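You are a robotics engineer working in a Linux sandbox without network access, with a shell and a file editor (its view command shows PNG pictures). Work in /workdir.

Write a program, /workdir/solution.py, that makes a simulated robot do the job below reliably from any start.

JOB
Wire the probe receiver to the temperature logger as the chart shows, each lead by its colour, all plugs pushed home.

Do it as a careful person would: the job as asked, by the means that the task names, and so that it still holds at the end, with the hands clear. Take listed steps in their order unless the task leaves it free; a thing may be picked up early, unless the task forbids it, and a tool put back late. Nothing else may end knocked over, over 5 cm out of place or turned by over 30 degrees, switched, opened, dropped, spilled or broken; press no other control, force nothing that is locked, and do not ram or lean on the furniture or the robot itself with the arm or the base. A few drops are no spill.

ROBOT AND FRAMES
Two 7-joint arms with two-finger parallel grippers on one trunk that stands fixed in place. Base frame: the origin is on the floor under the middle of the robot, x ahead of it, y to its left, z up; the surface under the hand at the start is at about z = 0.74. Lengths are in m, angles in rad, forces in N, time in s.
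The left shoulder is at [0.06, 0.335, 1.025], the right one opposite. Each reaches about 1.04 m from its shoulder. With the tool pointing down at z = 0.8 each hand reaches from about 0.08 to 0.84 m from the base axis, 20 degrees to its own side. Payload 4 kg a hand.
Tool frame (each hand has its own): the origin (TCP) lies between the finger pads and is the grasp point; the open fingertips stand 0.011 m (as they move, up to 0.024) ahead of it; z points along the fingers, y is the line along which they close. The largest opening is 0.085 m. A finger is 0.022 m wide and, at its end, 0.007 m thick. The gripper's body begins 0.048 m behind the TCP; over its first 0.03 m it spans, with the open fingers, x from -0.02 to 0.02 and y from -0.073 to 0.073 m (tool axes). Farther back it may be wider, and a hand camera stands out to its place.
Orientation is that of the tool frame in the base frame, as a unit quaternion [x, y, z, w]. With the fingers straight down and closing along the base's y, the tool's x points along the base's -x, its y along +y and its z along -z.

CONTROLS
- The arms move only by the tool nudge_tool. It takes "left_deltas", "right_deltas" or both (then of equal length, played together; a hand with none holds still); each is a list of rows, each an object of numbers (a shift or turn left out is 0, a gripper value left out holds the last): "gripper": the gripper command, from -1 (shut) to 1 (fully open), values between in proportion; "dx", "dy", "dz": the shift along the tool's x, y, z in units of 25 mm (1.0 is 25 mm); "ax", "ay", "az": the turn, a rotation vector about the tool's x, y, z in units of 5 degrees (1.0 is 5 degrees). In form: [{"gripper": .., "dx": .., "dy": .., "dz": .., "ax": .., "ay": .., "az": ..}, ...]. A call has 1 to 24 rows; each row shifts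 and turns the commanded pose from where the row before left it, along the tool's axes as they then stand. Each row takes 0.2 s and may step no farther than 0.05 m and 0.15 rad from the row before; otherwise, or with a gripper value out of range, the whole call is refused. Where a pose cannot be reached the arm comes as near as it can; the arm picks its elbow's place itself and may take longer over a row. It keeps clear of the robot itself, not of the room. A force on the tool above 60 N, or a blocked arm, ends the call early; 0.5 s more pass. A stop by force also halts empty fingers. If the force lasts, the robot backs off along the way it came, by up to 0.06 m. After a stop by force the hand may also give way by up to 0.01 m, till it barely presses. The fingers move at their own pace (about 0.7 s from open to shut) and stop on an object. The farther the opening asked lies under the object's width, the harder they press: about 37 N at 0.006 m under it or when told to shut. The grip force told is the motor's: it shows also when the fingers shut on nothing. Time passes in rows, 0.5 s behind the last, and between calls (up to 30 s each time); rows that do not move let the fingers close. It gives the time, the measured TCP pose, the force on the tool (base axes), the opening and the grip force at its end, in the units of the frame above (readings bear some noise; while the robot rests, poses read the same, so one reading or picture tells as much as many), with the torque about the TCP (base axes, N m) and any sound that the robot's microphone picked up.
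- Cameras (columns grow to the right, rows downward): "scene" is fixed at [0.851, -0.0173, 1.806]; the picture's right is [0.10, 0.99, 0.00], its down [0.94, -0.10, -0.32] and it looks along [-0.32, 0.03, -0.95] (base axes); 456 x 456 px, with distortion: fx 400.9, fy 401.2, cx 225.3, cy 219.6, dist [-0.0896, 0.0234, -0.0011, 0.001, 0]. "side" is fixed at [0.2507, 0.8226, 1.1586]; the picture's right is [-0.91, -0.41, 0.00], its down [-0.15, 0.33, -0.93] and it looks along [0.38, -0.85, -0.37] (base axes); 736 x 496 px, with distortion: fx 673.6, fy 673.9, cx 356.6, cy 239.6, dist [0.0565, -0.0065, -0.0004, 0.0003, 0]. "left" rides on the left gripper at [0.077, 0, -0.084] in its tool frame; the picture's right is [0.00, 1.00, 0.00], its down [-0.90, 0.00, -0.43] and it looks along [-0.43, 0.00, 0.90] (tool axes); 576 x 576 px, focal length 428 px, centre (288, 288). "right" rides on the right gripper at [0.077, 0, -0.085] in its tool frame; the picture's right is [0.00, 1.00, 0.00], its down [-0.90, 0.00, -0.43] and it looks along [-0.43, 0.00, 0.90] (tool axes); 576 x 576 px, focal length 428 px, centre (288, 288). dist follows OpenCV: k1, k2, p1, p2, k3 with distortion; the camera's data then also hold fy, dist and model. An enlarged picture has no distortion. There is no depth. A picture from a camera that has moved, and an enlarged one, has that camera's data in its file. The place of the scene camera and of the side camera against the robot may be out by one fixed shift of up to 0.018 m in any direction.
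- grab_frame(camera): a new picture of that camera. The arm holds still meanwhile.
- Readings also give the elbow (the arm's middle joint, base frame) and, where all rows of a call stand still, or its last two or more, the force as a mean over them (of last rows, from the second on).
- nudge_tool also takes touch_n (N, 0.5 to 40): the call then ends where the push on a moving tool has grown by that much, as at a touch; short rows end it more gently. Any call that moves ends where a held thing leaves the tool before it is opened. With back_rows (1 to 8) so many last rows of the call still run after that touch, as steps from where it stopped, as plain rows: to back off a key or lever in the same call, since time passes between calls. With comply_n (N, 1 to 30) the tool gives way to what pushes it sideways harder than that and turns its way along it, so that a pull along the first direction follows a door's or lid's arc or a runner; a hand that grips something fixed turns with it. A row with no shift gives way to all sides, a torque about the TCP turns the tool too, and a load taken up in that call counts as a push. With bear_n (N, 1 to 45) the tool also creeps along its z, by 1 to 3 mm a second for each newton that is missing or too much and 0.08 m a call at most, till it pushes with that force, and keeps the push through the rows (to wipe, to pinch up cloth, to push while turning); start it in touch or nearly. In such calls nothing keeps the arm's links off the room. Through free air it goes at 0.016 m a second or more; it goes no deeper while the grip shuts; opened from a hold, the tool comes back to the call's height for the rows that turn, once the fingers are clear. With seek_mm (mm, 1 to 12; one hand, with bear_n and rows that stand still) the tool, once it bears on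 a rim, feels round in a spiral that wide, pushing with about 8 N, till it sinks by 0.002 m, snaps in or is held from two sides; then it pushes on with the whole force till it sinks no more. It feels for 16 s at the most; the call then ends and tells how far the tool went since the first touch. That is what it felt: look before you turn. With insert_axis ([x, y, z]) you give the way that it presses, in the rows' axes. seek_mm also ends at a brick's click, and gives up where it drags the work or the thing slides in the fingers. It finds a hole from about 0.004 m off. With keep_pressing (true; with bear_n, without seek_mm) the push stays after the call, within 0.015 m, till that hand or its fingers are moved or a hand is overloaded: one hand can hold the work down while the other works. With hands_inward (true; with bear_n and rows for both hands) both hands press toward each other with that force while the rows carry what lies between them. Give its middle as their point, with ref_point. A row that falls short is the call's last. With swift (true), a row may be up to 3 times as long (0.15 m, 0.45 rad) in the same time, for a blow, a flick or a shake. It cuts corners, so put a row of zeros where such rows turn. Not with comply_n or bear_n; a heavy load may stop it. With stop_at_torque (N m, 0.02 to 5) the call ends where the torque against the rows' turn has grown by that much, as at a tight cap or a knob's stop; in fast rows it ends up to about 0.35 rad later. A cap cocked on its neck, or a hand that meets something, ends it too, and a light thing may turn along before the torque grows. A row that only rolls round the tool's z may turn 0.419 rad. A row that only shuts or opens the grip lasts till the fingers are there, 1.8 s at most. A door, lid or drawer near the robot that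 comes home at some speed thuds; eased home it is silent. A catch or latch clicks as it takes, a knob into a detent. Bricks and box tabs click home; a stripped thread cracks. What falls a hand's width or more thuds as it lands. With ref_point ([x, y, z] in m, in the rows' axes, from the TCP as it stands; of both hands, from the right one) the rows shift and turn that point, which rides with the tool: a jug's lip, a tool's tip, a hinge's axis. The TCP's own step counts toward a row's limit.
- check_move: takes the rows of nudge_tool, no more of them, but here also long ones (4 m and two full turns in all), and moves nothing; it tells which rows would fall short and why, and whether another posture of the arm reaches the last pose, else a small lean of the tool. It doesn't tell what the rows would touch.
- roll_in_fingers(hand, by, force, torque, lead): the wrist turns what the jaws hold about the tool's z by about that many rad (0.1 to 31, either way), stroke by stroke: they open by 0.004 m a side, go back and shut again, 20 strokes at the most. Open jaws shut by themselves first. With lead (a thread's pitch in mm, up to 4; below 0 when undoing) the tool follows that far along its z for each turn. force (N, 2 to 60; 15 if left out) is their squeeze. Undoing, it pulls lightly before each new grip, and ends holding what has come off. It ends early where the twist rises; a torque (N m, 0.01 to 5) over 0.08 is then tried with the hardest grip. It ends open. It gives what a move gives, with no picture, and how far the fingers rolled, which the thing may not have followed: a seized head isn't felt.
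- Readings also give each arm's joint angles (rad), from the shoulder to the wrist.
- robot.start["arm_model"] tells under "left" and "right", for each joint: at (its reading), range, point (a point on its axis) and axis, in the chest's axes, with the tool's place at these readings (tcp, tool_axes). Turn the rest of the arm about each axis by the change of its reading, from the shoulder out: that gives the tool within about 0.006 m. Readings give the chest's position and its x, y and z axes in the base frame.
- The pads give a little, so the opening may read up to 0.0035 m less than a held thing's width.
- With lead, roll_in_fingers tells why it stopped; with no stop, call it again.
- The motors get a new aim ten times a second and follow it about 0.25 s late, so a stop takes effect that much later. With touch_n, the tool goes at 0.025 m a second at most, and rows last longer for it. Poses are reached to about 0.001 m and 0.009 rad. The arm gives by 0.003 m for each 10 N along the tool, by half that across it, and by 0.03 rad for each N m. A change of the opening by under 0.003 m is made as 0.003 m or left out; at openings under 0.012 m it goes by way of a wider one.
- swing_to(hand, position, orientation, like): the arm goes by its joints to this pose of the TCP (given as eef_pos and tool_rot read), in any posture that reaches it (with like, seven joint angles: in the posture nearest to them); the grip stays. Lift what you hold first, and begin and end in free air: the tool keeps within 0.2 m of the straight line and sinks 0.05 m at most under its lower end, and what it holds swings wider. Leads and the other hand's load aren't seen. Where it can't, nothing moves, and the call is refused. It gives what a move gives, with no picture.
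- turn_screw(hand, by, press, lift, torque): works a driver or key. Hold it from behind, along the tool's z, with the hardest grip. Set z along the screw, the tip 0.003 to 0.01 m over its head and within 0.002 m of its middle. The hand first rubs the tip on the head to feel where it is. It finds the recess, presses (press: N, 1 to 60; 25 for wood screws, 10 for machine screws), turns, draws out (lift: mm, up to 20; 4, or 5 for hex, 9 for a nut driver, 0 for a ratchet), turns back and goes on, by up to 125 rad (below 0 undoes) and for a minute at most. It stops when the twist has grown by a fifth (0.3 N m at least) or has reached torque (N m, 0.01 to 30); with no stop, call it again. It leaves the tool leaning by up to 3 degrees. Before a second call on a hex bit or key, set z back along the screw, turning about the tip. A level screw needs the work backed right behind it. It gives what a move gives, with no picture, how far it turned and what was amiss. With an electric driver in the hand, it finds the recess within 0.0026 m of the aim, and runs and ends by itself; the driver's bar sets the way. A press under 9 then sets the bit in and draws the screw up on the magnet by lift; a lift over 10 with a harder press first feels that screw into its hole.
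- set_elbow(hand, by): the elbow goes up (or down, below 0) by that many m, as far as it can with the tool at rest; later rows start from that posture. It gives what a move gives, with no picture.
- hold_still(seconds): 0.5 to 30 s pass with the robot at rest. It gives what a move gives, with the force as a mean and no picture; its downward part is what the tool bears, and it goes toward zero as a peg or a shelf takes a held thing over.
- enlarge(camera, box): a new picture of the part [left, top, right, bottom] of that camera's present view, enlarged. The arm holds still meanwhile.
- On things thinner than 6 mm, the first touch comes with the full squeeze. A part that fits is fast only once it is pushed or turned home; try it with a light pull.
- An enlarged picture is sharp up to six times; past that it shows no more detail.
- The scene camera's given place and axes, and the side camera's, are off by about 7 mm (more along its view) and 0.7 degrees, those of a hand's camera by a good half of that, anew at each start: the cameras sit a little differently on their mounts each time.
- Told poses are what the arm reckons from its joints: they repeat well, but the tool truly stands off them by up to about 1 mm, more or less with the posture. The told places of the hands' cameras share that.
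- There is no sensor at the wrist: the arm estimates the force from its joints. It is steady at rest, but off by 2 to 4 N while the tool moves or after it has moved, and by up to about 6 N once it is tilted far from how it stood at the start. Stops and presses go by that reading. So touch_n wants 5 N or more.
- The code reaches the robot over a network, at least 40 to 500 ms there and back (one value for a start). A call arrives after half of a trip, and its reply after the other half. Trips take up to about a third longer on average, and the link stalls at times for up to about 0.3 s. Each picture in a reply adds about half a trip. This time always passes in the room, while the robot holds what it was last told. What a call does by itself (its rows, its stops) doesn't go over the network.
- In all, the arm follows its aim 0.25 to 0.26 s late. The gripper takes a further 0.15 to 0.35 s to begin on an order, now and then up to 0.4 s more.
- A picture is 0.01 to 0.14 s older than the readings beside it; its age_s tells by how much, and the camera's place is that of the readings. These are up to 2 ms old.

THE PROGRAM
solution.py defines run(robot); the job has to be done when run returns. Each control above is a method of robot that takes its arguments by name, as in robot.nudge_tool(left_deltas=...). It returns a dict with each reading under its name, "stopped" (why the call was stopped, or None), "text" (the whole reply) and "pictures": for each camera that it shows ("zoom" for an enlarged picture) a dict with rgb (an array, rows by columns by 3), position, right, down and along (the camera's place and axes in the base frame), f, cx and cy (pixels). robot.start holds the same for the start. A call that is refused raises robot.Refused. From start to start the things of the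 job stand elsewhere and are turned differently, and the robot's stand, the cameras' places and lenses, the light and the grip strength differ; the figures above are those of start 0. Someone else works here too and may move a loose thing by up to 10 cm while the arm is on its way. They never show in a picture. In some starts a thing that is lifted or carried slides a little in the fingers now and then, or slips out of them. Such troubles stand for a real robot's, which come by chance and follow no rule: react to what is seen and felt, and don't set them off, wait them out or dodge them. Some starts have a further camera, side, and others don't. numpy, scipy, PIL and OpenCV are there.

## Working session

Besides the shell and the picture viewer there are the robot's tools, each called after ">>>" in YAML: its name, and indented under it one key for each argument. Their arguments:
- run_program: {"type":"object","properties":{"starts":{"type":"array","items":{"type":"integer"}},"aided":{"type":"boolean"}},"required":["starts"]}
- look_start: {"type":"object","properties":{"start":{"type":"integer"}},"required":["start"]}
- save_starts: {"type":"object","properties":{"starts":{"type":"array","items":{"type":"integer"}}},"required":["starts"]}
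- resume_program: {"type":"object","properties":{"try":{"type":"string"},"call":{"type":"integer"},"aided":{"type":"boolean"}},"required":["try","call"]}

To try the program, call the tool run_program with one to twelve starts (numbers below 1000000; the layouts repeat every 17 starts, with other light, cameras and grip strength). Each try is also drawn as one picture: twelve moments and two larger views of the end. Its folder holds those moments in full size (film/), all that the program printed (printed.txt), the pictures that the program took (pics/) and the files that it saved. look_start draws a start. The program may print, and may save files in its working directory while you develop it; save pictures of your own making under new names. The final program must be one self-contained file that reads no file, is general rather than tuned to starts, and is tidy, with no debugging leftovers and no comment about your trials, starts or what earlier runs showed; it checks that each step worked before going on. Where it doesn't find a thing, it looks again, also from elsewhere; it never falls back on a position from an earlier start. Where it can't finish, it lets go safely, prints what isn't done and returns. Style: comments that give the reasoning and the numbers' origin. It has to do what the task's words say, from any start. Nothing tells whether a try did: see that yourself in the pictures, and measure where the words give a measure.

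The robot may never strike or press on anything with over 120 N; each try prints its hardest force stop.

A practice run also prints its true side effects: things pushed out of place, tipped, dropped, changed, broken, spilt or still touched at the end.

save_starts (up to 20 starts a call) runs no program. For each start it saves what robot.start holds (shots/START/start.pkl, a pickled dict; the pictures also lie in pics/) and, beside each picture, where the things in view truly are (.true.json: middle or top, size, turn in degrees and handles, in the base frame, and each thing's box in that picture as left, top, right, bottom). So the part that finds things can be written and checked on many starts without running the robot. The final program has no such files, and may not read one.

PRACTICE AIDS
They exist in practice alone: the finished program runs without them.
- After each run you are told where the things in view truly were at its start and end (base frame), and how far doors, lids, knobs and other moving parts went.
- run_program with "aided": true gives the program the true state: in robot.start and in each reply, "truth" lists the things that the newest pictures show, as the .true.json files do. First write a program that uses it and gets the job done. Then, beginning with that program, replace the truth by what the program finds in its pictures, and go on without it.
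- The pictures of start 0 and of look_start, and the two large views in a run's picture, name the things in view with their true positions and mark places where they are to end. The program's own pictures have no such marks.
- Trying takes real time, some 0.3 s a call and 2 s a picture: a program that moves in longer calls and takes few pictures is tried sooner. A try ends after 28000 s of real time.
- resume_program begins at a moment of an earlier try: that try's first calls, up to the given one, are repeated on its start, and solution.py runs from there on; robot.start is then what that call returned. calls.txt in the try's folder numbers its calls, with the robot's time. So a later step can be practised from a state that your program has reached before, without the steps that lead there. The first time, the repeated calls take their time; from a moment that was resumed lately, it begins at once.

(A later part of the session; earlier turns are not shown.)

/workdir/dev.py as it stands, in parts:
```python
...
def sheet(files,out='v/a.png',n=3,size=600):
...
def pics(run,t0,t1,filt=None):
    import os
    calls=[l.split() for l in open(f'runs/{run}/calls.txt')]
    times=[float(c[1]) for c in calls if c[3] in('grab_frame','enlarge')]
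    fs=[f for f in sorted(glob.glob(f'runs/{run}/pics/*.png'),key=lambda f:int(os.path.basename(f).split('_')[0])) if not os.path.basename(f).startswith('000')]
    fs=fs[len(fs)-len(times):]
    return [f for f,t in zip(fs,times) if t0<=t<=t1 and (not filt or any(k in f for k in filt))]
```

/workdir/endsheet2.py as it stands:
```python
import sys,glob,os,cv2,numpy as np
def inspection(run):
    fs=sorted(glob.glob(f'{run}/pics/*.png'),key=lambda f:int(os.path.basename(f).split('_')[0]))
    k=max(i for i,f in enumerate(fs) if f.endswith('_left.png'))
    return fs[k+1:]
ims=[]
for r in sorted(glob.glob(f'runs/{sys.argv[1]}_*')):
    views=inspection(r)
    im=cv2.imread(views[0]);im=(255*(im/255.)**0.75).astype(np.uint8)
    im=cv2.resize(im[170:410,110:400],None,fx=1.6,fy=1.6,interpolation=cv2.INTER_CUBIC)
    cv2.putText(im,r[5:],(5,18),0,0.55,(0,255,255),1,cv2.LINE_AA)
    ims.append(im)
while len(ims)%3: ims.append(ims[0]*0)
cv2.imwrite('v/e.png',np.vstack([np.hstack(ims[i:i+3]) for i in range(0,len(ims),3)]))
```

>>> run_program:
  starts: [731663,211941,426092,475275,132318,263746,703793,135501,301746,807021,28116,810151]

```text
start 731663: the program ran to its end; ended at 899 s after 484 calls; force stops 0; side effects: none; picture: runs/058_start731663/film.png
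truly, at the start (base frame, m): red lead middle [0.619, -0.327, 0.742]; red plug middle [0.77, -0.341, 0.747], turned -95.0 degrees; red plug middle [0.468, -0.314, 0.747], turned -95.0 degrees; orange lead middle [0.575, 0.19, 0.742]; orange plug middle [0.726, 0.196, 0.747], turned -88.0 degrees; orange plug middle [0.423, 0.183, 0.747], turned -88.0 degrees; purple lead middle [0.725, 0.249, 0.743]; purple plug middle [0.87, 0.205, 0.747], turned -108.0 degrees; purple plug middle [0.576, 0.286, 0.747], turned -102.0 degrees; blue lead middle [0.629, -0.275, 0.742]; blue plug middle [0.778, -0.302, 0.747], turned -100.0 degrees; blue plug middle [0.479, -0.248, 0.747], turned -100.0 degrees; white lead middle [0.585, 0.363, 0.742]; white plug middle [0.728, 0.413, 0.747], turned -71.0 degrees; white plug middle [0.443, 0.312, 0.747], turned -71.0 degrees; yellow lead middle [0.619, 0.237, 0.743]
truly, at the end (base frame, m): red lead middle [0.637, 0.035, 0.862]; red plug middle [0.553, 0.015, 0.793], turned 95.0 degrees; red plug middle [0.66, 0.064, 0.793], turned -180.0 degrees; orange lead middle [0.59, -0.01, 0.832]; orange plug middle [0.66, 0.026, 0.793], turned -1.0 degrees; orange plug middle [0.549, 0.053, 0.793], turned -174.0 degrees; purple lead middle [0.596, -0.081, 0.863]; purple plug middle [0.66, -0.012, 0.793], turned -1.0 degrees; purple plug middle [0.564, -0.098, 0.793], turned -174.0 degrees; blue lead middle [0.628, -0.058, 0.847]; blue plug middle [0.557, -0.022, 0.793], turned 93.0 degrees; blue plug middle [0.66, -0.05, 0.793], turned 90.0 degrees; white lead middle [0.576, -0.093, 0.861]; white plug middle [0.66, -0.088, 0.793], turned -3.0 degrees; white plug middle [0.561, -0.06, 0.793], turned -177.0 degrees; yellow lead middle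 [0.593, -0.177, 0.865]
All leads are wired as the chart shows.

start 211941: the program ran to its end; ended at 953 s after 539 calls; force stops 0; side effects: none; picture: runs/058_start211941/film.png
truly, at the start (base frame, m): red lead middle [0.774, -0.258, 0.742]; red plug middle [0.918, -0.304, 0.747], turned -108.0 degrees; red plug middle [0.629, -0.212, 0.747], turned -108.0 degrees; orange lead middle [0.557, 0.225, 0.744]; orange plug middle [0.709, 0.233, 0.747], turned -90.0 degrees; orange plug middle [0.406, 0.228, 0.747], turned -89.0 degrees; purple lead middle [0.664, 0.291, 0.742]; purple plug middle [0.815, 0.298, 0.747], turned -87.0 degrees; purple plug middle [0.512, 0.284, 0.747], turned -87.0 degrees; blue lead middle [0.597, -0.254, 0.742]; blue plug middle [0.748, -0.262, 0.747], turned -93.0 degrees; blue plug middle [0.446, -0.245, 0.747], turned -93.0 degrees; white lead middle [0.576, 0.383, 0.742]; white plug middle [0.725, 0.358, 0.747], turned -99.0 degrees; white plug middle [0.426, 0.408, 0.747], turned -99.0 degrees; yellow lead middle [0.661, 0.215, 0.742]
truly, at the end (base frame, m): red lead middle [0.65, 0.038, 0.847]; red plug middle [0.667, 0.08, 0.793], turned 0.0 degrees; red plug middle [0.56, 0.033, 0.793], turned -89.0 degrees; orange lead middle [0.584, 0.052, 0.865]; orange plug middle [0.668, 0.042, 0.793], turned -1.0 degrees; orange plug middle [0.559, 0.071, 0.793], turned -178.0 degrees; purple lead middle [0.6, -0.063, 0.865]; purple plug middle [0.668, 0.004, 0.793], turned 0.0 degrees; purple plug middle [0.563, -0.081, 0.793], turned -178.0 degrees; blue lead middle [0.634, -0.042, 0.848]; blue plug middle [0.561, -0.005, 0.793], turned 89.0 degrees; blue plug middle [0.668, -0.034, 0.793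], turned 91.0 degrees; white lead middle [0.582, -0.076, 0.861]; white plug middle [0.669, -0.072, 0.793], turned -2.0 degrees; white plug middle [0.562, -0.043, 0.793], turned 179.0 degrees; yellow lead middle [0.594, -0.157, 0.865]
All leads are wired as the chart shows.

start 426092: the program ran to its end; ended at 1040 s after 512 calls; force stops 0; side effects: none; picture: runs/058_start426092/film.png
truly, at the start (base frame, m): red lead middle [0.636, -0.282, 0.744]; red plug middle [0.782, -0.233, 0.747], turned -77.0 degrees; red plug middle [0.493, -0.338, 0.747], turned -70.0 degrees; orange lead middle [0.711, 0.291, 0.742]; orange plug middle [0.862, 0.307, 0.747], turned -84.0 degrees; orange plug middle [0.56, 0.274, 0.747], turned -84.0 degrees; purple lead middle [0.778, 0.378, 0.742]; purple plug middle [0.928, 0.354, 0.747], turned -99.0 degrees; purple plug middle [0.629, 0.402, 0.747], turned -99.0 degrees; blue lead middle [0.629, -0.172, 0.742]; blue plug middle [0.78, -0.169, 0.747], turned -89.0 degrees; blue plug middle [0.477, -0.175, 0.747], turned -89.0 degrees; white lead middle [0.697, 0.48, 0.742]; white plug middle [0.84, 0.53, 0.747], turned -71.0 degrees; white plug middle [0.554, 0.43, 0.747], turned -71.0 degrees; yellow lead middle [0.576, 0.339, 0.742]
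truly, at the end (base frame, m): red lead middle [0.703, 0.155, 0.859]; red plug middle [0.62, 0.142, 0.793], turned 91.0 degrees; red plug middle [0.722, 0.173, 0.793], turned -178.0 degrees; orange lead middle [0.696, 0.172, 0.842]; orange plug middle [0.619, 0.18, 0.793], turned -179.0 degrees; orange plug middle [0.723, 0.135, 0.793], turned 0.0 degrees; purple lead middle [0.657, 0.033, 0.863]; purple plug middle [0.724, 0.097, 0.793], turned 1.0 degrees; purple plug middle [0.624, 0.028, 0.793], turned -178.0 degrees; blue lead middle [0.696, 0.041, 0.844]; blue plug middle [0.725, 0.059, 0.793], turned 0.0 degrees; blue plug middle [0.621, 0.104, 0.793], turned -179.0 degrees; white lead middle [0.65, 0.049, 0.867]; white plug middle [0.726, 0.021, 0.793], turned -2.0 degrees; white plug middle [0.622, 0.066, 0.793], turned 93.0 degrees; yellow lead middle [0.653, -0.061, 0.863]
All leads are wired as the chart shows.

start 475275: the program ran to its end; ended at 1114 s after 591 calls; force stops 1, the hardest at 60 N; side effects: none; picture: runs/058_start475275/film.png
truly, at the start (base frame, m): red lead middle [0.699, -0.272, 0.742]; red plug middle [0.84, -0.325, 0.747], turned -110.0 degrees; red plug middle [0.557, -0.219, 0.747], turned -111.0 degrees; orange lead middle [0.633, 0.194, 0.742]; orange plug middle [0.783, 0.208, 0.747], turned -85.0 degrees; orange plug middle [0.482, 0.18, 0.747], turned -85.0 degrees; purple lead middle [0.739, 0.255, 0.742]; purple plug middle [0.89, 0.257, 0.747], turned -89.0 degrees; purple plug middle [0.587, 0.254, 0.747], turned -89.0 degrees; blue lead middle [0.592, -0.248, 0.744]; blue plug middle [0.738, -0.211, 0.747], turned -74.0 degrees; blue plug middle [0.443, -0.281, 0.747], turned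 -77.0 degrees; white lead middle [0.736, 0.372, 0.742]; white plug middle [0.878, 0.322, 0.747], turned -109.0 degrees; white plug middle [0.592, 0.423, 0.747], turned -109.0 degrees; yellow lead middle [0.544, 0.281, 0.742]
truly, at the end (base frame, m): red lead middle [0.643, 0.066, 0.859]; red plug middle [0.561, 0.051, 0.793], turned 91.0 degrees; red plug middle [0.653, 0.087, 0.793], turned -174.0 degrees; orange lead middle [0.631, 0.081, 0.842]; orange plug middle [0.56, 0.089, 0.793], turned -180.0 degrees; orange plug middle [0.657, 0.049, 0.793], turned 5.0 degrees; purple lead middle [0.616, -0.006, 0.855]; purple plug middle [0.563, -0.063, 0.793], turned -180.0 degrees; purple plug middle [0.661, 0.012, 0.793], turned 94.0 degrees; blue lead middle [0.626, -0.024, 0.864]; blue plug middle [0.562, 0.013, 0.793], turned 89.0 degrees; blue plug middle [0.665, -0.026, 0.793], turned 95.0 degrees; white lead middle [0.597, -0.089, 0.838]; white plug middle [0.669, -0.064, 0.793], turned -1.0 degrees; white plug middle [0.563, -0.025, 0.793], turned -177.0 degrees; yellow lead middle [0.633, -0.112, 0.859]
All leads are wired as the chart shows.

start 132318: the program ran to its end; ended at 1231 s after 533 calls; force stops 0; side effects: none; picture: runs/058_start132318/film.png
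truly, at the start (base frame, m): red lead middle [0.55, -0.287, 0.743]; red plug middle [0.702, -0.278, 0.747], turned -89.0 degrees; red plug middle [0.398, -0.298, 0.747], turned -86.0 degrees; orange lead middle [0.645, 0.198, 0.743]; orange plug middle [0.797, 0.19, 0.747], turned -93.0 degrees; orange plug middle [0.494, 0.206, 0.747], turned -93.0 degrees; purple lead middle [0.565, 0.333, 0.743]; purple plug middle [0.715, 0.324, 0.747], turned -94.0 degrees; purple plug middle [0.414, 0.342, 0.747], turned -93.0 degrees; blue lead middle [0.669, -0.304, 0.743]; blue plug middle [0.82, -0.297, 0.747], turned -88.0 degrees; blue plug middle [0.516, -0.309, 0.747], turned -89.0 degrees; white lead middle [0.621, 0.355, 0.743]; white plug middle [0.763, 0.408, 0.747], turned -70.0 degrees; white plug middle [0.479, 0.301, 0.747], turned -69.0 degrees; yellow lead middle [0.755, 0.204, 0.743]
truly, at the end (base frame, m): red lead middle [0.638, 0.042, 0.859]; red plug middle [0.557, 0.033, 0.793], turned 92.0 degrees; red plug middle [0.65, 0.064, 0.793], turned 180.0 degrees; orange lead middle [0.622, 0.062, 0.838]; orange plug middle [0.555, 0.071, 0.793], turned -179.0 degrees; orange plug middle [0.649, 0.026, 0.793], turned -1.0 degrees; purple lead middle [0.604, -0.075, 0.858]; purple plug middle [0.649, -0.012, 0.793], turned 89.0 degrees; purple plug middle [0.56, -0.081, 0.793], turned -179.0 degrees; blue lead middle [0.622, -0.062, 0.845]; blue plug middle [0.648, -0.05, 0.793], turned -3.0 degrees; blue plug middle [0.558, -0.005, 0.793], turned -90.0 degrees; white lead middle [0.572, -0.078, 0.868]; white plug middle [0.648, -0.088, 0.793], turned -4.0 degrees; white plug middle [0.559, -0.043, 0.793], turned 179.0 degrees; yellow lead middle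 [0.605, -0.115, 0.852]
All leads are wired as the chart shows.

start 263746: the program ran to its end; ended at 987 s after 539 calls; force stops 0; side effects: none; picture: runs/058_start263746/film.png
truly, at the start (base frame, m): red lead middle [0.597, -0.349, 0.742]; red plug middle [0.747, -0.335, 0.747], turned -85.0 degrees; red plug middle [0.446, -0.363, 0.747], turned -85.0 degrees; orange lead middle [0.58, 0.225, 0.744]; orange plug middle [0.723, 0.203, 0.747], turned -103.0 degrees; orange plug middle [0.433, 0.24, 0.747], turned -96.0 degrees; purple lead middle [0.696, 0.244, 0.742]; purple plug middle [0.837, 0.198, 0.747], turned -108.0 degrees; purple plug middle [0.557, 0.293, 0.747], turned -112.0 degrees; blue lead middle [0.547, -0.249, 0.742]; blue plug middle [0.696, -0.276, 0.747], turned -100.0 degrees; blue plug middle [0.398, -0.222, 0.747], turned -100.0 degrees; white lead middle [0.525, 0.401, 0.742]; white plug middle [0.675, 0.38, 0.747], turned -98.0 degrees; white plug middle [0.375, 0.421, 0.747], turned -98.0 degrees; yellow lead middle [0.595, 0.32, 0.742]
truly, at the end (base frame, m): red lead middle [0.646, 0.041, 0.857]; red plug middle [0.56, 0.021, 0.793], turned 90.0 degrees; red plug middle [0.664, 0.071, 0.793], turned 179.0 degrees; orange lead middle [0.642, 0.079, 0.853]; orange plug middle [0.559, 0.059, 0.793], turned 179.0 degrees; orange plug middle [0.663, 0.033, 0.793], turned -2.0 degrees; purple lead middle [0.612, -0.032, 0.858]; purple plug middle [0.559, -0.093, 0.793], turned 179.0 degrees; purple plug middle [0.662, -0.005, 0.793], turned 86.0 degrees; blue lead middle [0.627, -0.045, 0.863]; blue plug middle [0.559, -0.017, 0.793], turned 88.0 degrees; blue plug middle [0.661, -0.043,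 0.793], turned 88.0 degrees; white lead middle [0.58, -0.058, 0.861]; white plug middle [0.659, -0.081, 0.793], turned -6.0 degrees; white plug middle [0.559, -0.055, 0.793], turned 92.0 degrees; yellow lead middle [0.593, -0.127, 0.822]
All leads are wired as the chart shows.

start 703793: the program ran to its end; ended at 1005 s after 542 calls; force stops 0; side effects: none; picture: runs/058_start703793/film.png
truly, at the start (base frame, m): red lead middle [0.596, -0.342, 0.742]; red plug middle [0.746, -0.324, 0.747], turned -83.0 degrees; red plug middle [0.445, -0.36, 0.747], turned -83.0 degrees; orange lead middle [0.673, 0.194, 0.742]; orange plug middle [0.824, 0.194, 0.747], turned -89.0 degrees; orange plug middle [0.521, 0.191, 0.747], turned -88.0 degrees; purple lead middle [0.557, 0.261, 0.742]; purple plug middle [0.707, 0.235, 0.747], turned -100.0 degrees; purple plug middle [0.408, 0.286, 0.747], turned -100.0 degrees; blue lead middle [0.578, -0.213, 0.742]; blue plug middle [0.728, -0.228, 0.747], turned -96.0 degrees; blue plug middle [0.427, -0.198, 0.747], turned -96.0 degrees; white lead middle [0.688, 0.392, 0.742]; white plug middle [0.832, 0.344, 0.747], turned -109.0 degrees; white plug middle [0.545, 0.44, 0.747], turned -109.0 degrees; yellow lead middle [0.532, 0.141, 0.743]
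truly, at the end (base frame, m): red lead middle [0.625, 0.049, 0.866]; red plug middle [0.555, 0.046, 0.793], turned 93.0 degrees; red plug middle [0.654, 0.067, 0.793], turned 94.0 degrees; orange lead middle [0.631, 0.06, 0.826]; orange plug middle [0.553, 0.083, 0.793], turned -178.0 degrees; orange plug middle [0.657, 0.029, 0.793], turned 4.0 degrees; purple lead middle [0.594, -0.069, 0.866]; purple plug middle [0.66, -0.009, 0.793], turned 4.0 degrees; purple plug middle [0.562, -0.068, 0.793], turned -177.0 degrees; blue lead middle [0.631, -0.049, 0.842]; blue plug middle [0.662, -0.047, 0.793], turned 2.0 degrees; blue plug middle [0.558, 0.008, 0.793], turned -88.0 degrees; white lead middle [0.579, -0.073, 0.861]; white plug middle [0.665, -0.085, 0.793], turned 1.0 degrees; white plug middle [0.56, -0.03, 0.793], turned -179.0 degrees; yellow lead middle [0.597, -0.155, 0.871]
All leads are wired as the chart shows.

start 135501: the program ran to its end; ended at 1009 s after 524 calls; force stops 0; side effects: none; picture: runs/058_start135501/film.png
truly, at the start (base frame, m): red lead middle [0.63, -0.228, 0.742]; red plug middle [0.781, -0.226, 0.747], turned -89.0 degrees; red plug middle [0.479, -0.229, 0.747], turned -89.0 degrees; orange lead middle [0.579, 0.31, 0.742]; orange plug middle [0.727, 0.28, 0.747], turned -101.0 degrees; orange plug middle [0.43, 0.34, 0.747], turned -101.0 degrees; purple lead middle [0.735, 0.368, 0.742]; purple plug middle [0.886, 0.381, 0.747], turned -85.0 degrees; purple plug middle [0.584, 0.355, 0.747], turned -85.0 degrees; blue lead middle [0.577, -0.166, 0.742]; blue plug middle [0.728, -0.155, 0.747], turned -86.0 degrees; blue plug middle [0.426, -0.177, 0.747], turned -86.0 degrees;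 white lead middle [0.669, 0.423, 0.742]; white plug middle [0.819, 0.405, 0.747], turned -97.0 degrees; white plug middle [0.519, 0.441, 0.747], turned -97.0 degrees; yellow lead middle [0.77, 0.271, 0.742]
truly, at the end (base frame, m): red lead middle [0.637, 0.121, 0.869]; red plug middle [0.559, 0.113, 0.793], turned 94.0 degrees; red plug middle [0.671, 0.151, 0.793], turned -180.0 degrees; orange lead middle [0.598, 0.089, 0.849]; orange plug middle [0.672, 0.113, 0.793], turned 0.0 degrees; orange plug middle [0.557, 0.151, 0.793], turned -177.0 degrees; purple lead middle [0.605, 0.008, 0.864]; purple plug middle [0.672, 0.075, 0.793], turned 0.0 degrees; purple plug middle [0.567, -0.001, 0.793], turned -176.0 degrees; blue lead middle [0.643, 0.025, 0.84]; blue plug middle [0.673, 0.037, 0.793], turned -1.0 degrees; blue plug middle [0.562, 0.075, 0.793], turned -89.0 degrees; white lead middle [0.589, 0.003, 0.867]; white plug middle [0.674, -0.001, 0.793], turned -2.0 degrees; white plug middle [0.564, 0.037, 0.793], turned -178.0 degrees; yellow lead middle [0.624, -0.037, 0.85]
All leads are wired as the chart shows.

start 301746: the program ran to its end; ended at 966 s after 520 calls; force stops 0; side effects: none; picture: runs/058_start301746/film.png
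truly, at the start (base frame, m): red lead middle [0.53, -0.39, 0.742]; red plug middle [0.684, -0.403, 0.747], turned -91.0 degrees; red plug middle [0.381, -0.4, 0.747], turned -91.0 degrees; orange lead middle [0.584, 0.12, 0.742]; orange plug middle [0.724, 0.158, 0.747], turned -78.0 degrees; orange plug middle [0.443, 0.09, 0.747], turned -87.0 degrees; purple lead middle [0.695, 0.25, 0.743]; purple plug middle [0.846, 0.228, 0.747], turned -98.0 degrees; purple plug middle [0.545, 0.272, 0.747], turned -98.0 degrees; blue lead middle [0.581, -0.28, 0.742]; blue plug middle [0.728, -0.316, 0.747], turned -104.0 degrees; blue plug middle [0.434, -0.244, 0.747], turned -104.0 degrees; white lead middle [0.605, 0.247, 0.743]; white plug middle [0.757, 0.23, 0.747], turned -93.0 degrees; white plug middle [0.454, 0.265, 0.747], turned -96.0 degrees; yellow lead middle [0.559, 0.108, 0.743]
truly, at the end (base frame, m): red lead middle [0.645, -0.025, 0.852]; red plug middle [0.577, 0.003, 0.793], turned 90.0 degrees; red plug middle [0.669, 0.015, 0.793], turned 88.0 degrees; orange lead middle [0.592, 0.01, 0.863]; orange plug middle [0.668, -0.022, 0.793], turned -3.0 degrees; orange plug middle [0.577, 0.041, 0.793], turned 179.0 degrees; purple lead middle [0.599, -0.111, 0.867]; purple plug middle [0.666, -0.06, 0.793], turned -3.0 degrees; purple plug middle [0.577, -0.111, 0.793], turned -179.0 degrees; blue lead middle [0.633, -0.098, 0.852]; blue plug middle [0.577, -0.035, 0.793], turned 89.0 degrees; blue plug middle [0.665, -0.098, 0.793], turned 88.0 degrees; white lead middle [0.595, -0.095, 0.867]; white plug middle [0.664, -0.136, 0.793], turned -7.0 degrees; white plug middle [0.577, -0.073, 0.793], turned 93.0 degrees; yellow lead middle [0.623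, -0.156, 0.863]
All leads are wired as the chart shows.

start 807021: the program ran to its end; ended at 997 s after 549 calls; force stops 0; side effects: none; picture: runs/058_start807021/film.png
truly, at the start (base frame, m): red lead middle [0.785, -0.387, 0.742]; red plug middle [0.932, -0.424, 0.747], turned -104.0 degrees; red plug middle [0.638, -0.35, 0.747], turned -104.0 degrees; orange lead middle [0.594, 0.16, 0.742]; orange plug middle [0.744, 0.139, 0.747], turned -98.0 degrees; orange plug middle [0.444, 0.181, 0.747], turned -98.0 degrees; purple lead middle [0.599, 0.309, 0.742]; purple plug middle [0.743, 0.262, 0.747], turned -108.0 degrees; purple plug middle [0.455, 0.355, 0.747], turned -108.0 degrees; blue lead middle [0.632, -0.294, 0.742]; blue plug middle [0.781, -0.317, 0.747], turned -99.0 degrees; blue plug middle [0.482, -0.271, 0.747], turned -99.0 degrees; white lead middle [0.802, 0.318, 0.742]; white plug middle [0.951, 0.295, 0.747], turned -99.0 degrees; white plug middle [0.652, 0.342, 0.747], turned -99.0 degrees; yellow lead middle [0.575, 0.226, 0.742]
truly, at the end (base frame, m): red lead middle [0.68, -0.01, 0.873]; red plug middle [0.612, -0.02, 0.793], turned 90.0 degrees; red plug middle [0.725, 0.014, 0.793], turned 175.0 degrees; orange lead middle [0.657, -0.032, 0.855]; orange plug middle [0.722, -0.024, 0.793], turned -7.0 degrees; orange plug middle [0.611, 0.018, 0.793], turned 179.0 degrees; purple lead middle [0.647, -0.116, 0.867]; purple plug middle [0.72, -0.061, 0.793], turned -1.0 degrees; purple plug middle [0.613, -0.134, 0.793], turned -179.0 degrees; blue lead middle [0.682, -0.089, 0.854]; blue plug middle [0.612, -0.058, 0.793], turned 89.0 degrees; blue plug middle [0.717, -0.099, 0.793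], turned 91.0 degrees; white lead middle [0.688, -0.115, 0.835]; white plug middle [0.613, -0.096, 0.793], turned 177.0 degrees; white plug middle [0.715, -0.137, 0.793], turned 4.0 degrees; yellow lead middle [0.643, -0.223, 0.866]
All leads are wired as the chart shows.

start 28116: the program ran to its end; ended at 935 s after 529 calls; force stops 0; side effects: none; picture: runs/058_start28116/film.png
truly, at the start (base frame, m): red lead middle [0.772, -0.289, 0.742]; red plug middle [0.923, -0.284, 0.747], turned -88.0 degrees; red plug middle [0.62, -0.294, 0.747], turned -88.0 degrees; orange lead middle [0.635, 0.141, 0.742]; orange plug middle [0.786, 0.148, 0.747], turned -87.0 degrees; orange plug middle [0.483, 0.134, 0.747], turned -87.0 degrees; purple lead middle [0.814, 0.23, 0.742]; purple plug middle [0.964, 0.211, 0.747], turned -97.0 degrees; purple plug middle [0.663, 0.25, 0.747], turned -98.0 degrees; blue lead middle [0.609, -0.224, 0.742]; blue plug middle [0.76, -0.235, 0.747], turned -94.0 degrees; blue plug middle [0.458, -0.212, 0.747], turned -95.0 degrees; white lead middle [0.584, 0.391, 0.742]; white plug middle [0.724, 0.448, 0.747], turned -68.0 degrees; white plug middle [0.443, 0.335, 0.747], turned -68.0 degrees; yellow lead middle [0.663, 0.216, 0.742]
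truly, at the end (base frame, m): red lead middle [0.689, 0.019, 0.851]; red plug middle [0.712, 0.061, 0.793], turned 0.0 degrees; red plug middle [0.603, 0.022, 0.793], turned -94.0 degrees; orange lead middle [0.644, -0.006, 0.845]; orange plug middle [0.712, 0.023, 0.793], turned -1.0 degrees; orange plug middle [0.606, 0.06, 0.793], turned 176.0 degrees; purple lead middle [0.655, -0.037, 0.846]; purple plug middle [0.594, -0.091, 0.793], turned 175.0 degrees; purple plug middle [0.712, -0.015, 0.793], turned 89.0 degrees; blue lead middle [0.681, -0.072, 0.844]; blue plug middle [0.712, -0.053, 0.793], turned -2.0 degrees; blue plug middle [0.6, -0.015, 0.793], turned 175.0 degrees; white lead middle [0.633, -0.117, 0.832]; white plug middle [0.712, -0.091, 0.793], turned -2.0 degrees; white plug middle [0.597, -0.053, 0.793], turned 177.0 degrees; yellow lead middle [0.628, -0.167, 0.866]
All leads are wired as the chart shows.

start 810151: the program ran to its end; ended at 1010 s after 505 calls; force stops 0; side effects: none; picture: runs/058_start810151/film.png
truly, at the start (base frame, m): red lead middle [0.546, -0.28, 0.742]; red plug middle [0.693, -0.244, 0.747], turned -76.0 degrees; red plug middle [0.399, -0.316, 0.747], turned -76.0 degrees; orange lead middle [0.565, 0.248, 0.742]; orange plug middle [0.713, 0.219, 0.747], turned -101.0 degrees; orange plug middle [0.416, 0.277, 0.747], turned -101.0 degrees; purple lead middle [0.669, 0.302, 0.742]; purple plug middle [0.82, 0.316, 0.747], turned -85.0 degrees; purple plug middle [0.518, 0.288, 0.747], turned -85.0 degrees; blue lead middle [0.725, -0.251, 0.742]; blue plug middle [0.874, -0.298, 0.747], turned -100.0 degrees; blue plug middle [0.575, -0.247, 0.747], turned -100.0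 degrees; white lead middle [0.594, 0.4, 0.742]; white plug middle [0.738, 0.447, 0.747], turned -72.0 degrees; white plug middle [0.451, 0.352, 0.747], turned -72.0 degrees; yellow lead middle [0.741, 0.228, 0.742]
truly, at the end (base frame, m): red lead middle [0.62, 0.024, 0.868]; red plug middle [0.557, 0.034, 0.793], turned 92.0 degrees; red plug middle [0.65, 0.049, 0.793], turned 93.0 degrees; orange lead middle [0.59, -0.005, 0.832]; orange plug middle [0.653, 0.011, 0.793], turned 4.0 degrees; orange plug middle [0.556, 0.072, 0.793], turned -178.0 degrees; purple lead middle [0.588, -0.084, 0.861]; purple plug middle [0.655, -0.027, 0.793], turned 2.0 degrees; purple plug middle [0.562, -0.08, 0.793], turned -178.0 degrees; blue lead middle [0.608, -0.064, 0.81]; blue plug middle [0.658, -0.064, 0.793], turned 3.0 degrees; blue plug middle [0.559, -0.004, 0.793], turned 178.0 degrees; white lead middle [0.576, -0.089, 0.861]; white plug middle [0.661, -0.102, 0.793], turned 0.0 degrees; white plug middle [0.56, -0.042, 0.793], turned 179.0 degrees; yellow lead middle [0.589, -0.175, 0.866]
All leads are wired as the chart shows.
```

```bash
cd /workdir && cmp solution.py final_058.py && echo same && python endsheet2.py 058 && cat > pattern.py <<'E'
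import sys,glob
for d in sorted(glob.glob(f'runs/{sys.argv[1]}_*')):
    calls=[l.split() for l in open(d+'/calls.txt')]
    names=[c[3] for c in calls];times=[float(c[1]) for c in calls]
    # two pictures in a row begin a pick; a run of check_move begins a take of the hanging plug
    ev=[]
    for i,n in enumerate(names):
        if n=='grab_frame' and i and names[i-1]=='grab_frame': ev.append('P%d'%times[i])
        if n=='check_move' and names[i-1]!='check_move': ev.append('t')
    print(d[5:],'picks',sum(e[0]=='P' for e in ev),'takes',ev.count('t'),' '.join(ev))
E
python pattern.py 058; grep -i -n "stop\|force" runs/058_start475275/calls.txt runs/058_start475275/printed.txt | head
```

```text
same
058_start132318 picks 7 takes 10 P64 t P206 t t P392 t P537 t t P729 t P874 t t P1061 t
058_start135501 picks 7 takes 9 P52 t P162 t t P336 t P467 t t P626 t P742 t P865 t
058_start211941 picks 7 takes 9 P52 t P154 t P262 t P374 t P479 t P584 t t P752 t t
058_start263746 picks 8 takes 9 P51 t P161 P189 t P301 t P421 t P532 t t P679 t t P843 t
058_start28116 picks 7 takes 10 P49 t P160 t P266 t P373 t t P523 t t P661 t P770 t t
058_start301746 picks 8 takes 8 P52 t P162 P181 t t P331 t P453 t P577 t P691 t P815 t
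058_start426092 picks 7 takes 9 P56 t P173 t P298 t P427 t t P592 t P721 t t P888 t
058_start475275 picks 7 takes 10 P51 t P164 t t P338 t P541 t P661 t t P825 t t P969 t
058_start703793 picks 7 takes 10 P52 t P166 t t P315 t P438 t t P588 t P711 t t P865 t
058_start731663 picks 7 takes 7 P55 t P170 t P284 t P403 t P517 t P637 t P762 t
058_start807021 picks 8 takes 9 P53 t t P197 t P320 t t P480 t P588 P615 t P721 t P868 t
058_start810151 picks 7 takes 8 P58 t P176 t P302 t P436 t t P598 t P737 t P863 t
```

View /workdir/v/e.png

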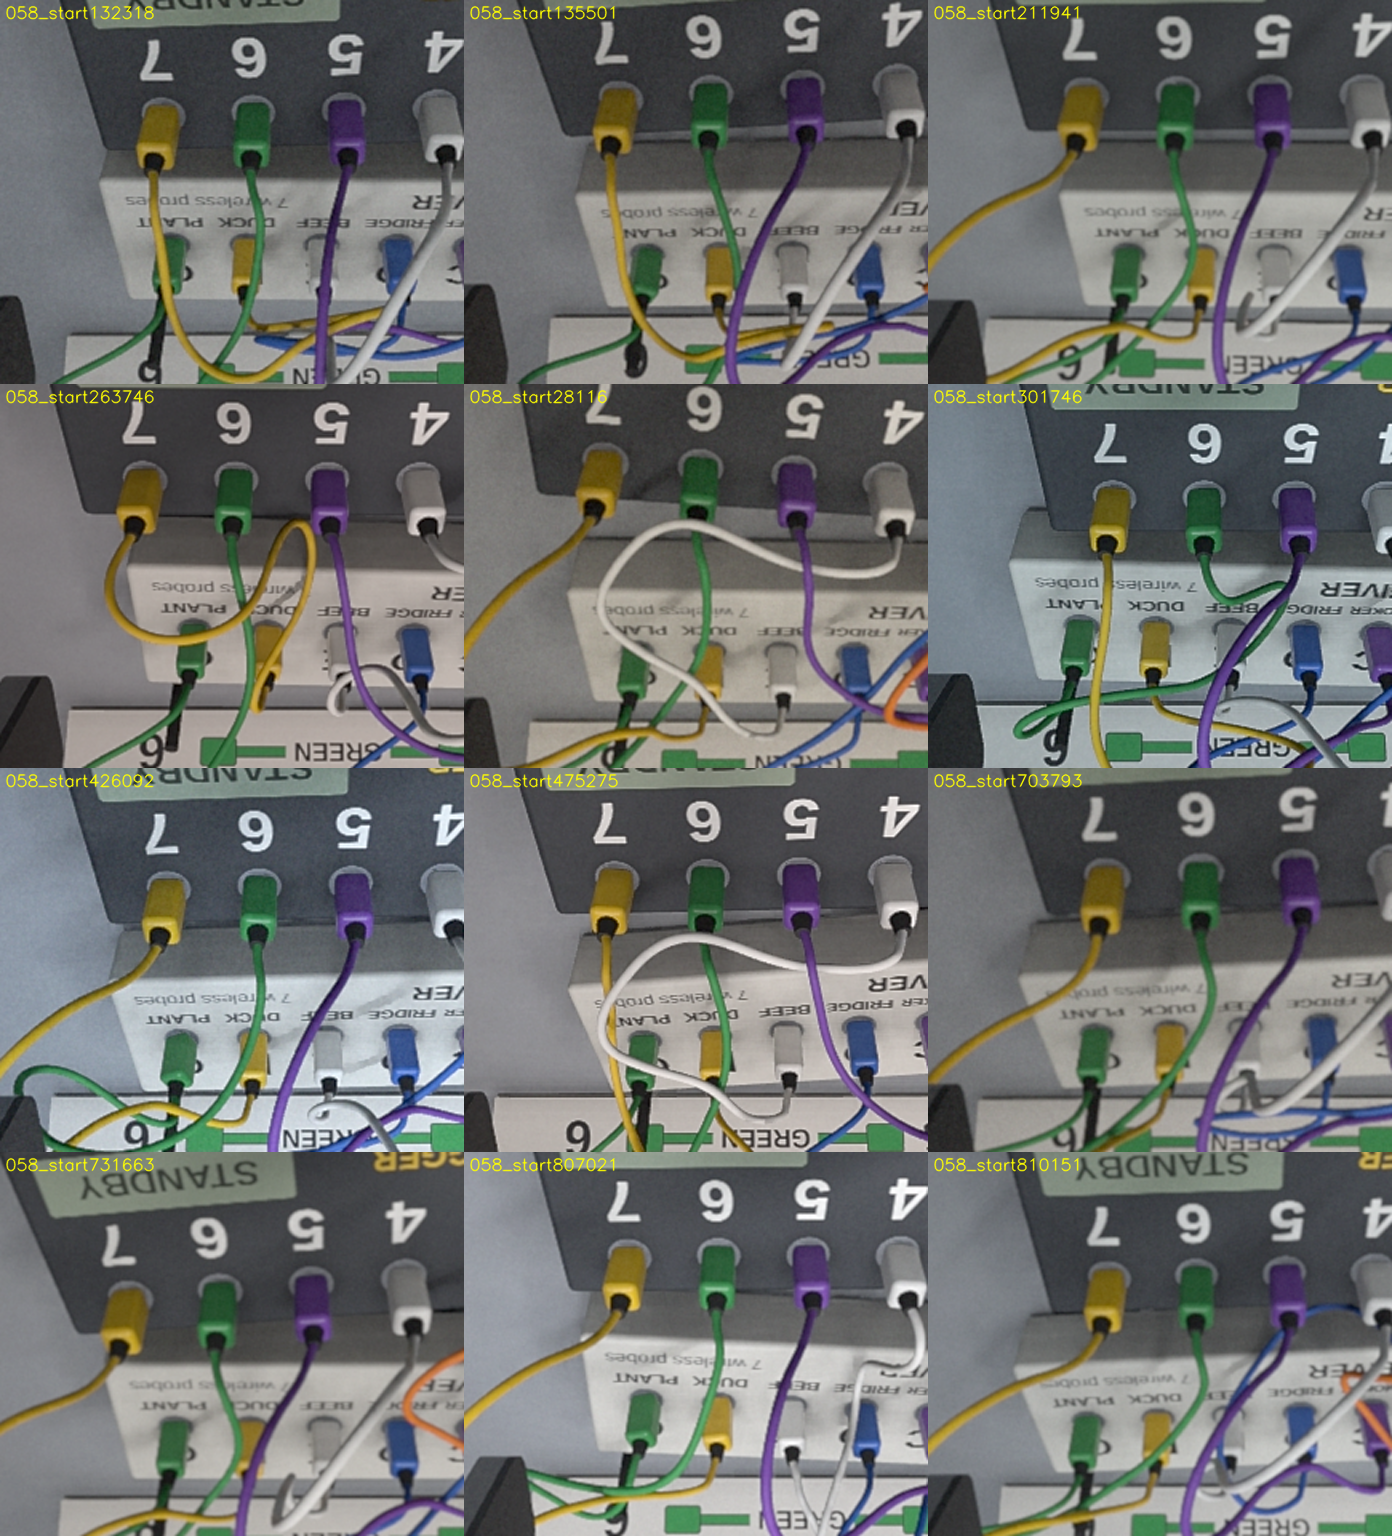

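```bash
cd /workdir && python - <<'E'
from dev import *
run='058_start475275'
calls=[l.split() for l in open(f'runs/{run}/calls.txt')]
prev=0;out=[]
for c in calls:
    t=float(c[1])
    if 385<t<545: out.append(f"{c[0]}:{c[3][:2]}{t-prev:.1f}"+(f"@{t:.0f}" if c[3][:2] in('en','gr') else ''))
    prev=t
print(' '.join(out))
fs=pics(run,395,535);print(len(fs),[f.split('/')[-1][:-4] for f in fs])
sheet(fs[:20],'v/a.png',5,290)
E
```

```text
196:nu5.5 197:nu2.8 198:en0.1@390 199:en0.7@390 200:nu1.7 201:en0.1@392 202:ch0.9 203:nu1.7 204:nu1.3 205:nu1.3 206:en0.2@397 207:nu6.4 208:nu1.2 209:nu2.6 210:en0.1@408 211:nu3.2 212:en0.2@411 213:nu2.8 214:en0.2@414 215:en0.1@414 216:en0.2@414 217:en0.3@415 218:nu2.1 219:nu2.2 220:nu1.6 221:nu1.4 222:en0.1@422 223:nu1.9 224:nu14.1 225:nu1.8 226:nu2.2 227:nu1.6 228:nu1.4 229:en0.1@445 230:nu1.7 231:nu14.5 232:nu1.6 233:nu1.6 234:nu1.6 235:nu1.7 236:nu1.6 237:nu1.5 238:nu0.8 239:nu1.6 240:nu1.6 241:nu1.6 242:en0.1@477 243:nu2.3 244:nu1.2 245:nu1.7 246:nu1.6 247:nu1.6 248:nu1.7 249:nu1.6 250:nu1.6 251:nu0.8 252:nu1.6 253:nu1.3 254:nu1.5 255:en0.1@495 256:nu1.9 257:nu1.2 258:nu1.6 259:nu1.6 260:nu1.6 261:nu1.7 262:nu1.5 263:nu0.9 264:nu1.6 265:nu1.6 266:nu1.4 267:en0.1@512 268:nu4.9 269:nu2.4 270:nu1.6 271:nu1.6 272:nu1.6 273:nu0.9 274:nu1.6 275:nu1.6 276:nu1.4 277:en0.1@530 278:nu2.5 279:nu1.4 280:nu2.8 281:nu4.5 282:gr0.2@541 283:gr0.1@541
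13 ['244_zoom', '248_zoom', '250_zoom', '253_zoom', '254_zoom', '255_zoom', '256_zoom', '261_zoom', '269_zoom', '283_zoom', '297_zoom', '309_zoom', '320_zoom']
```

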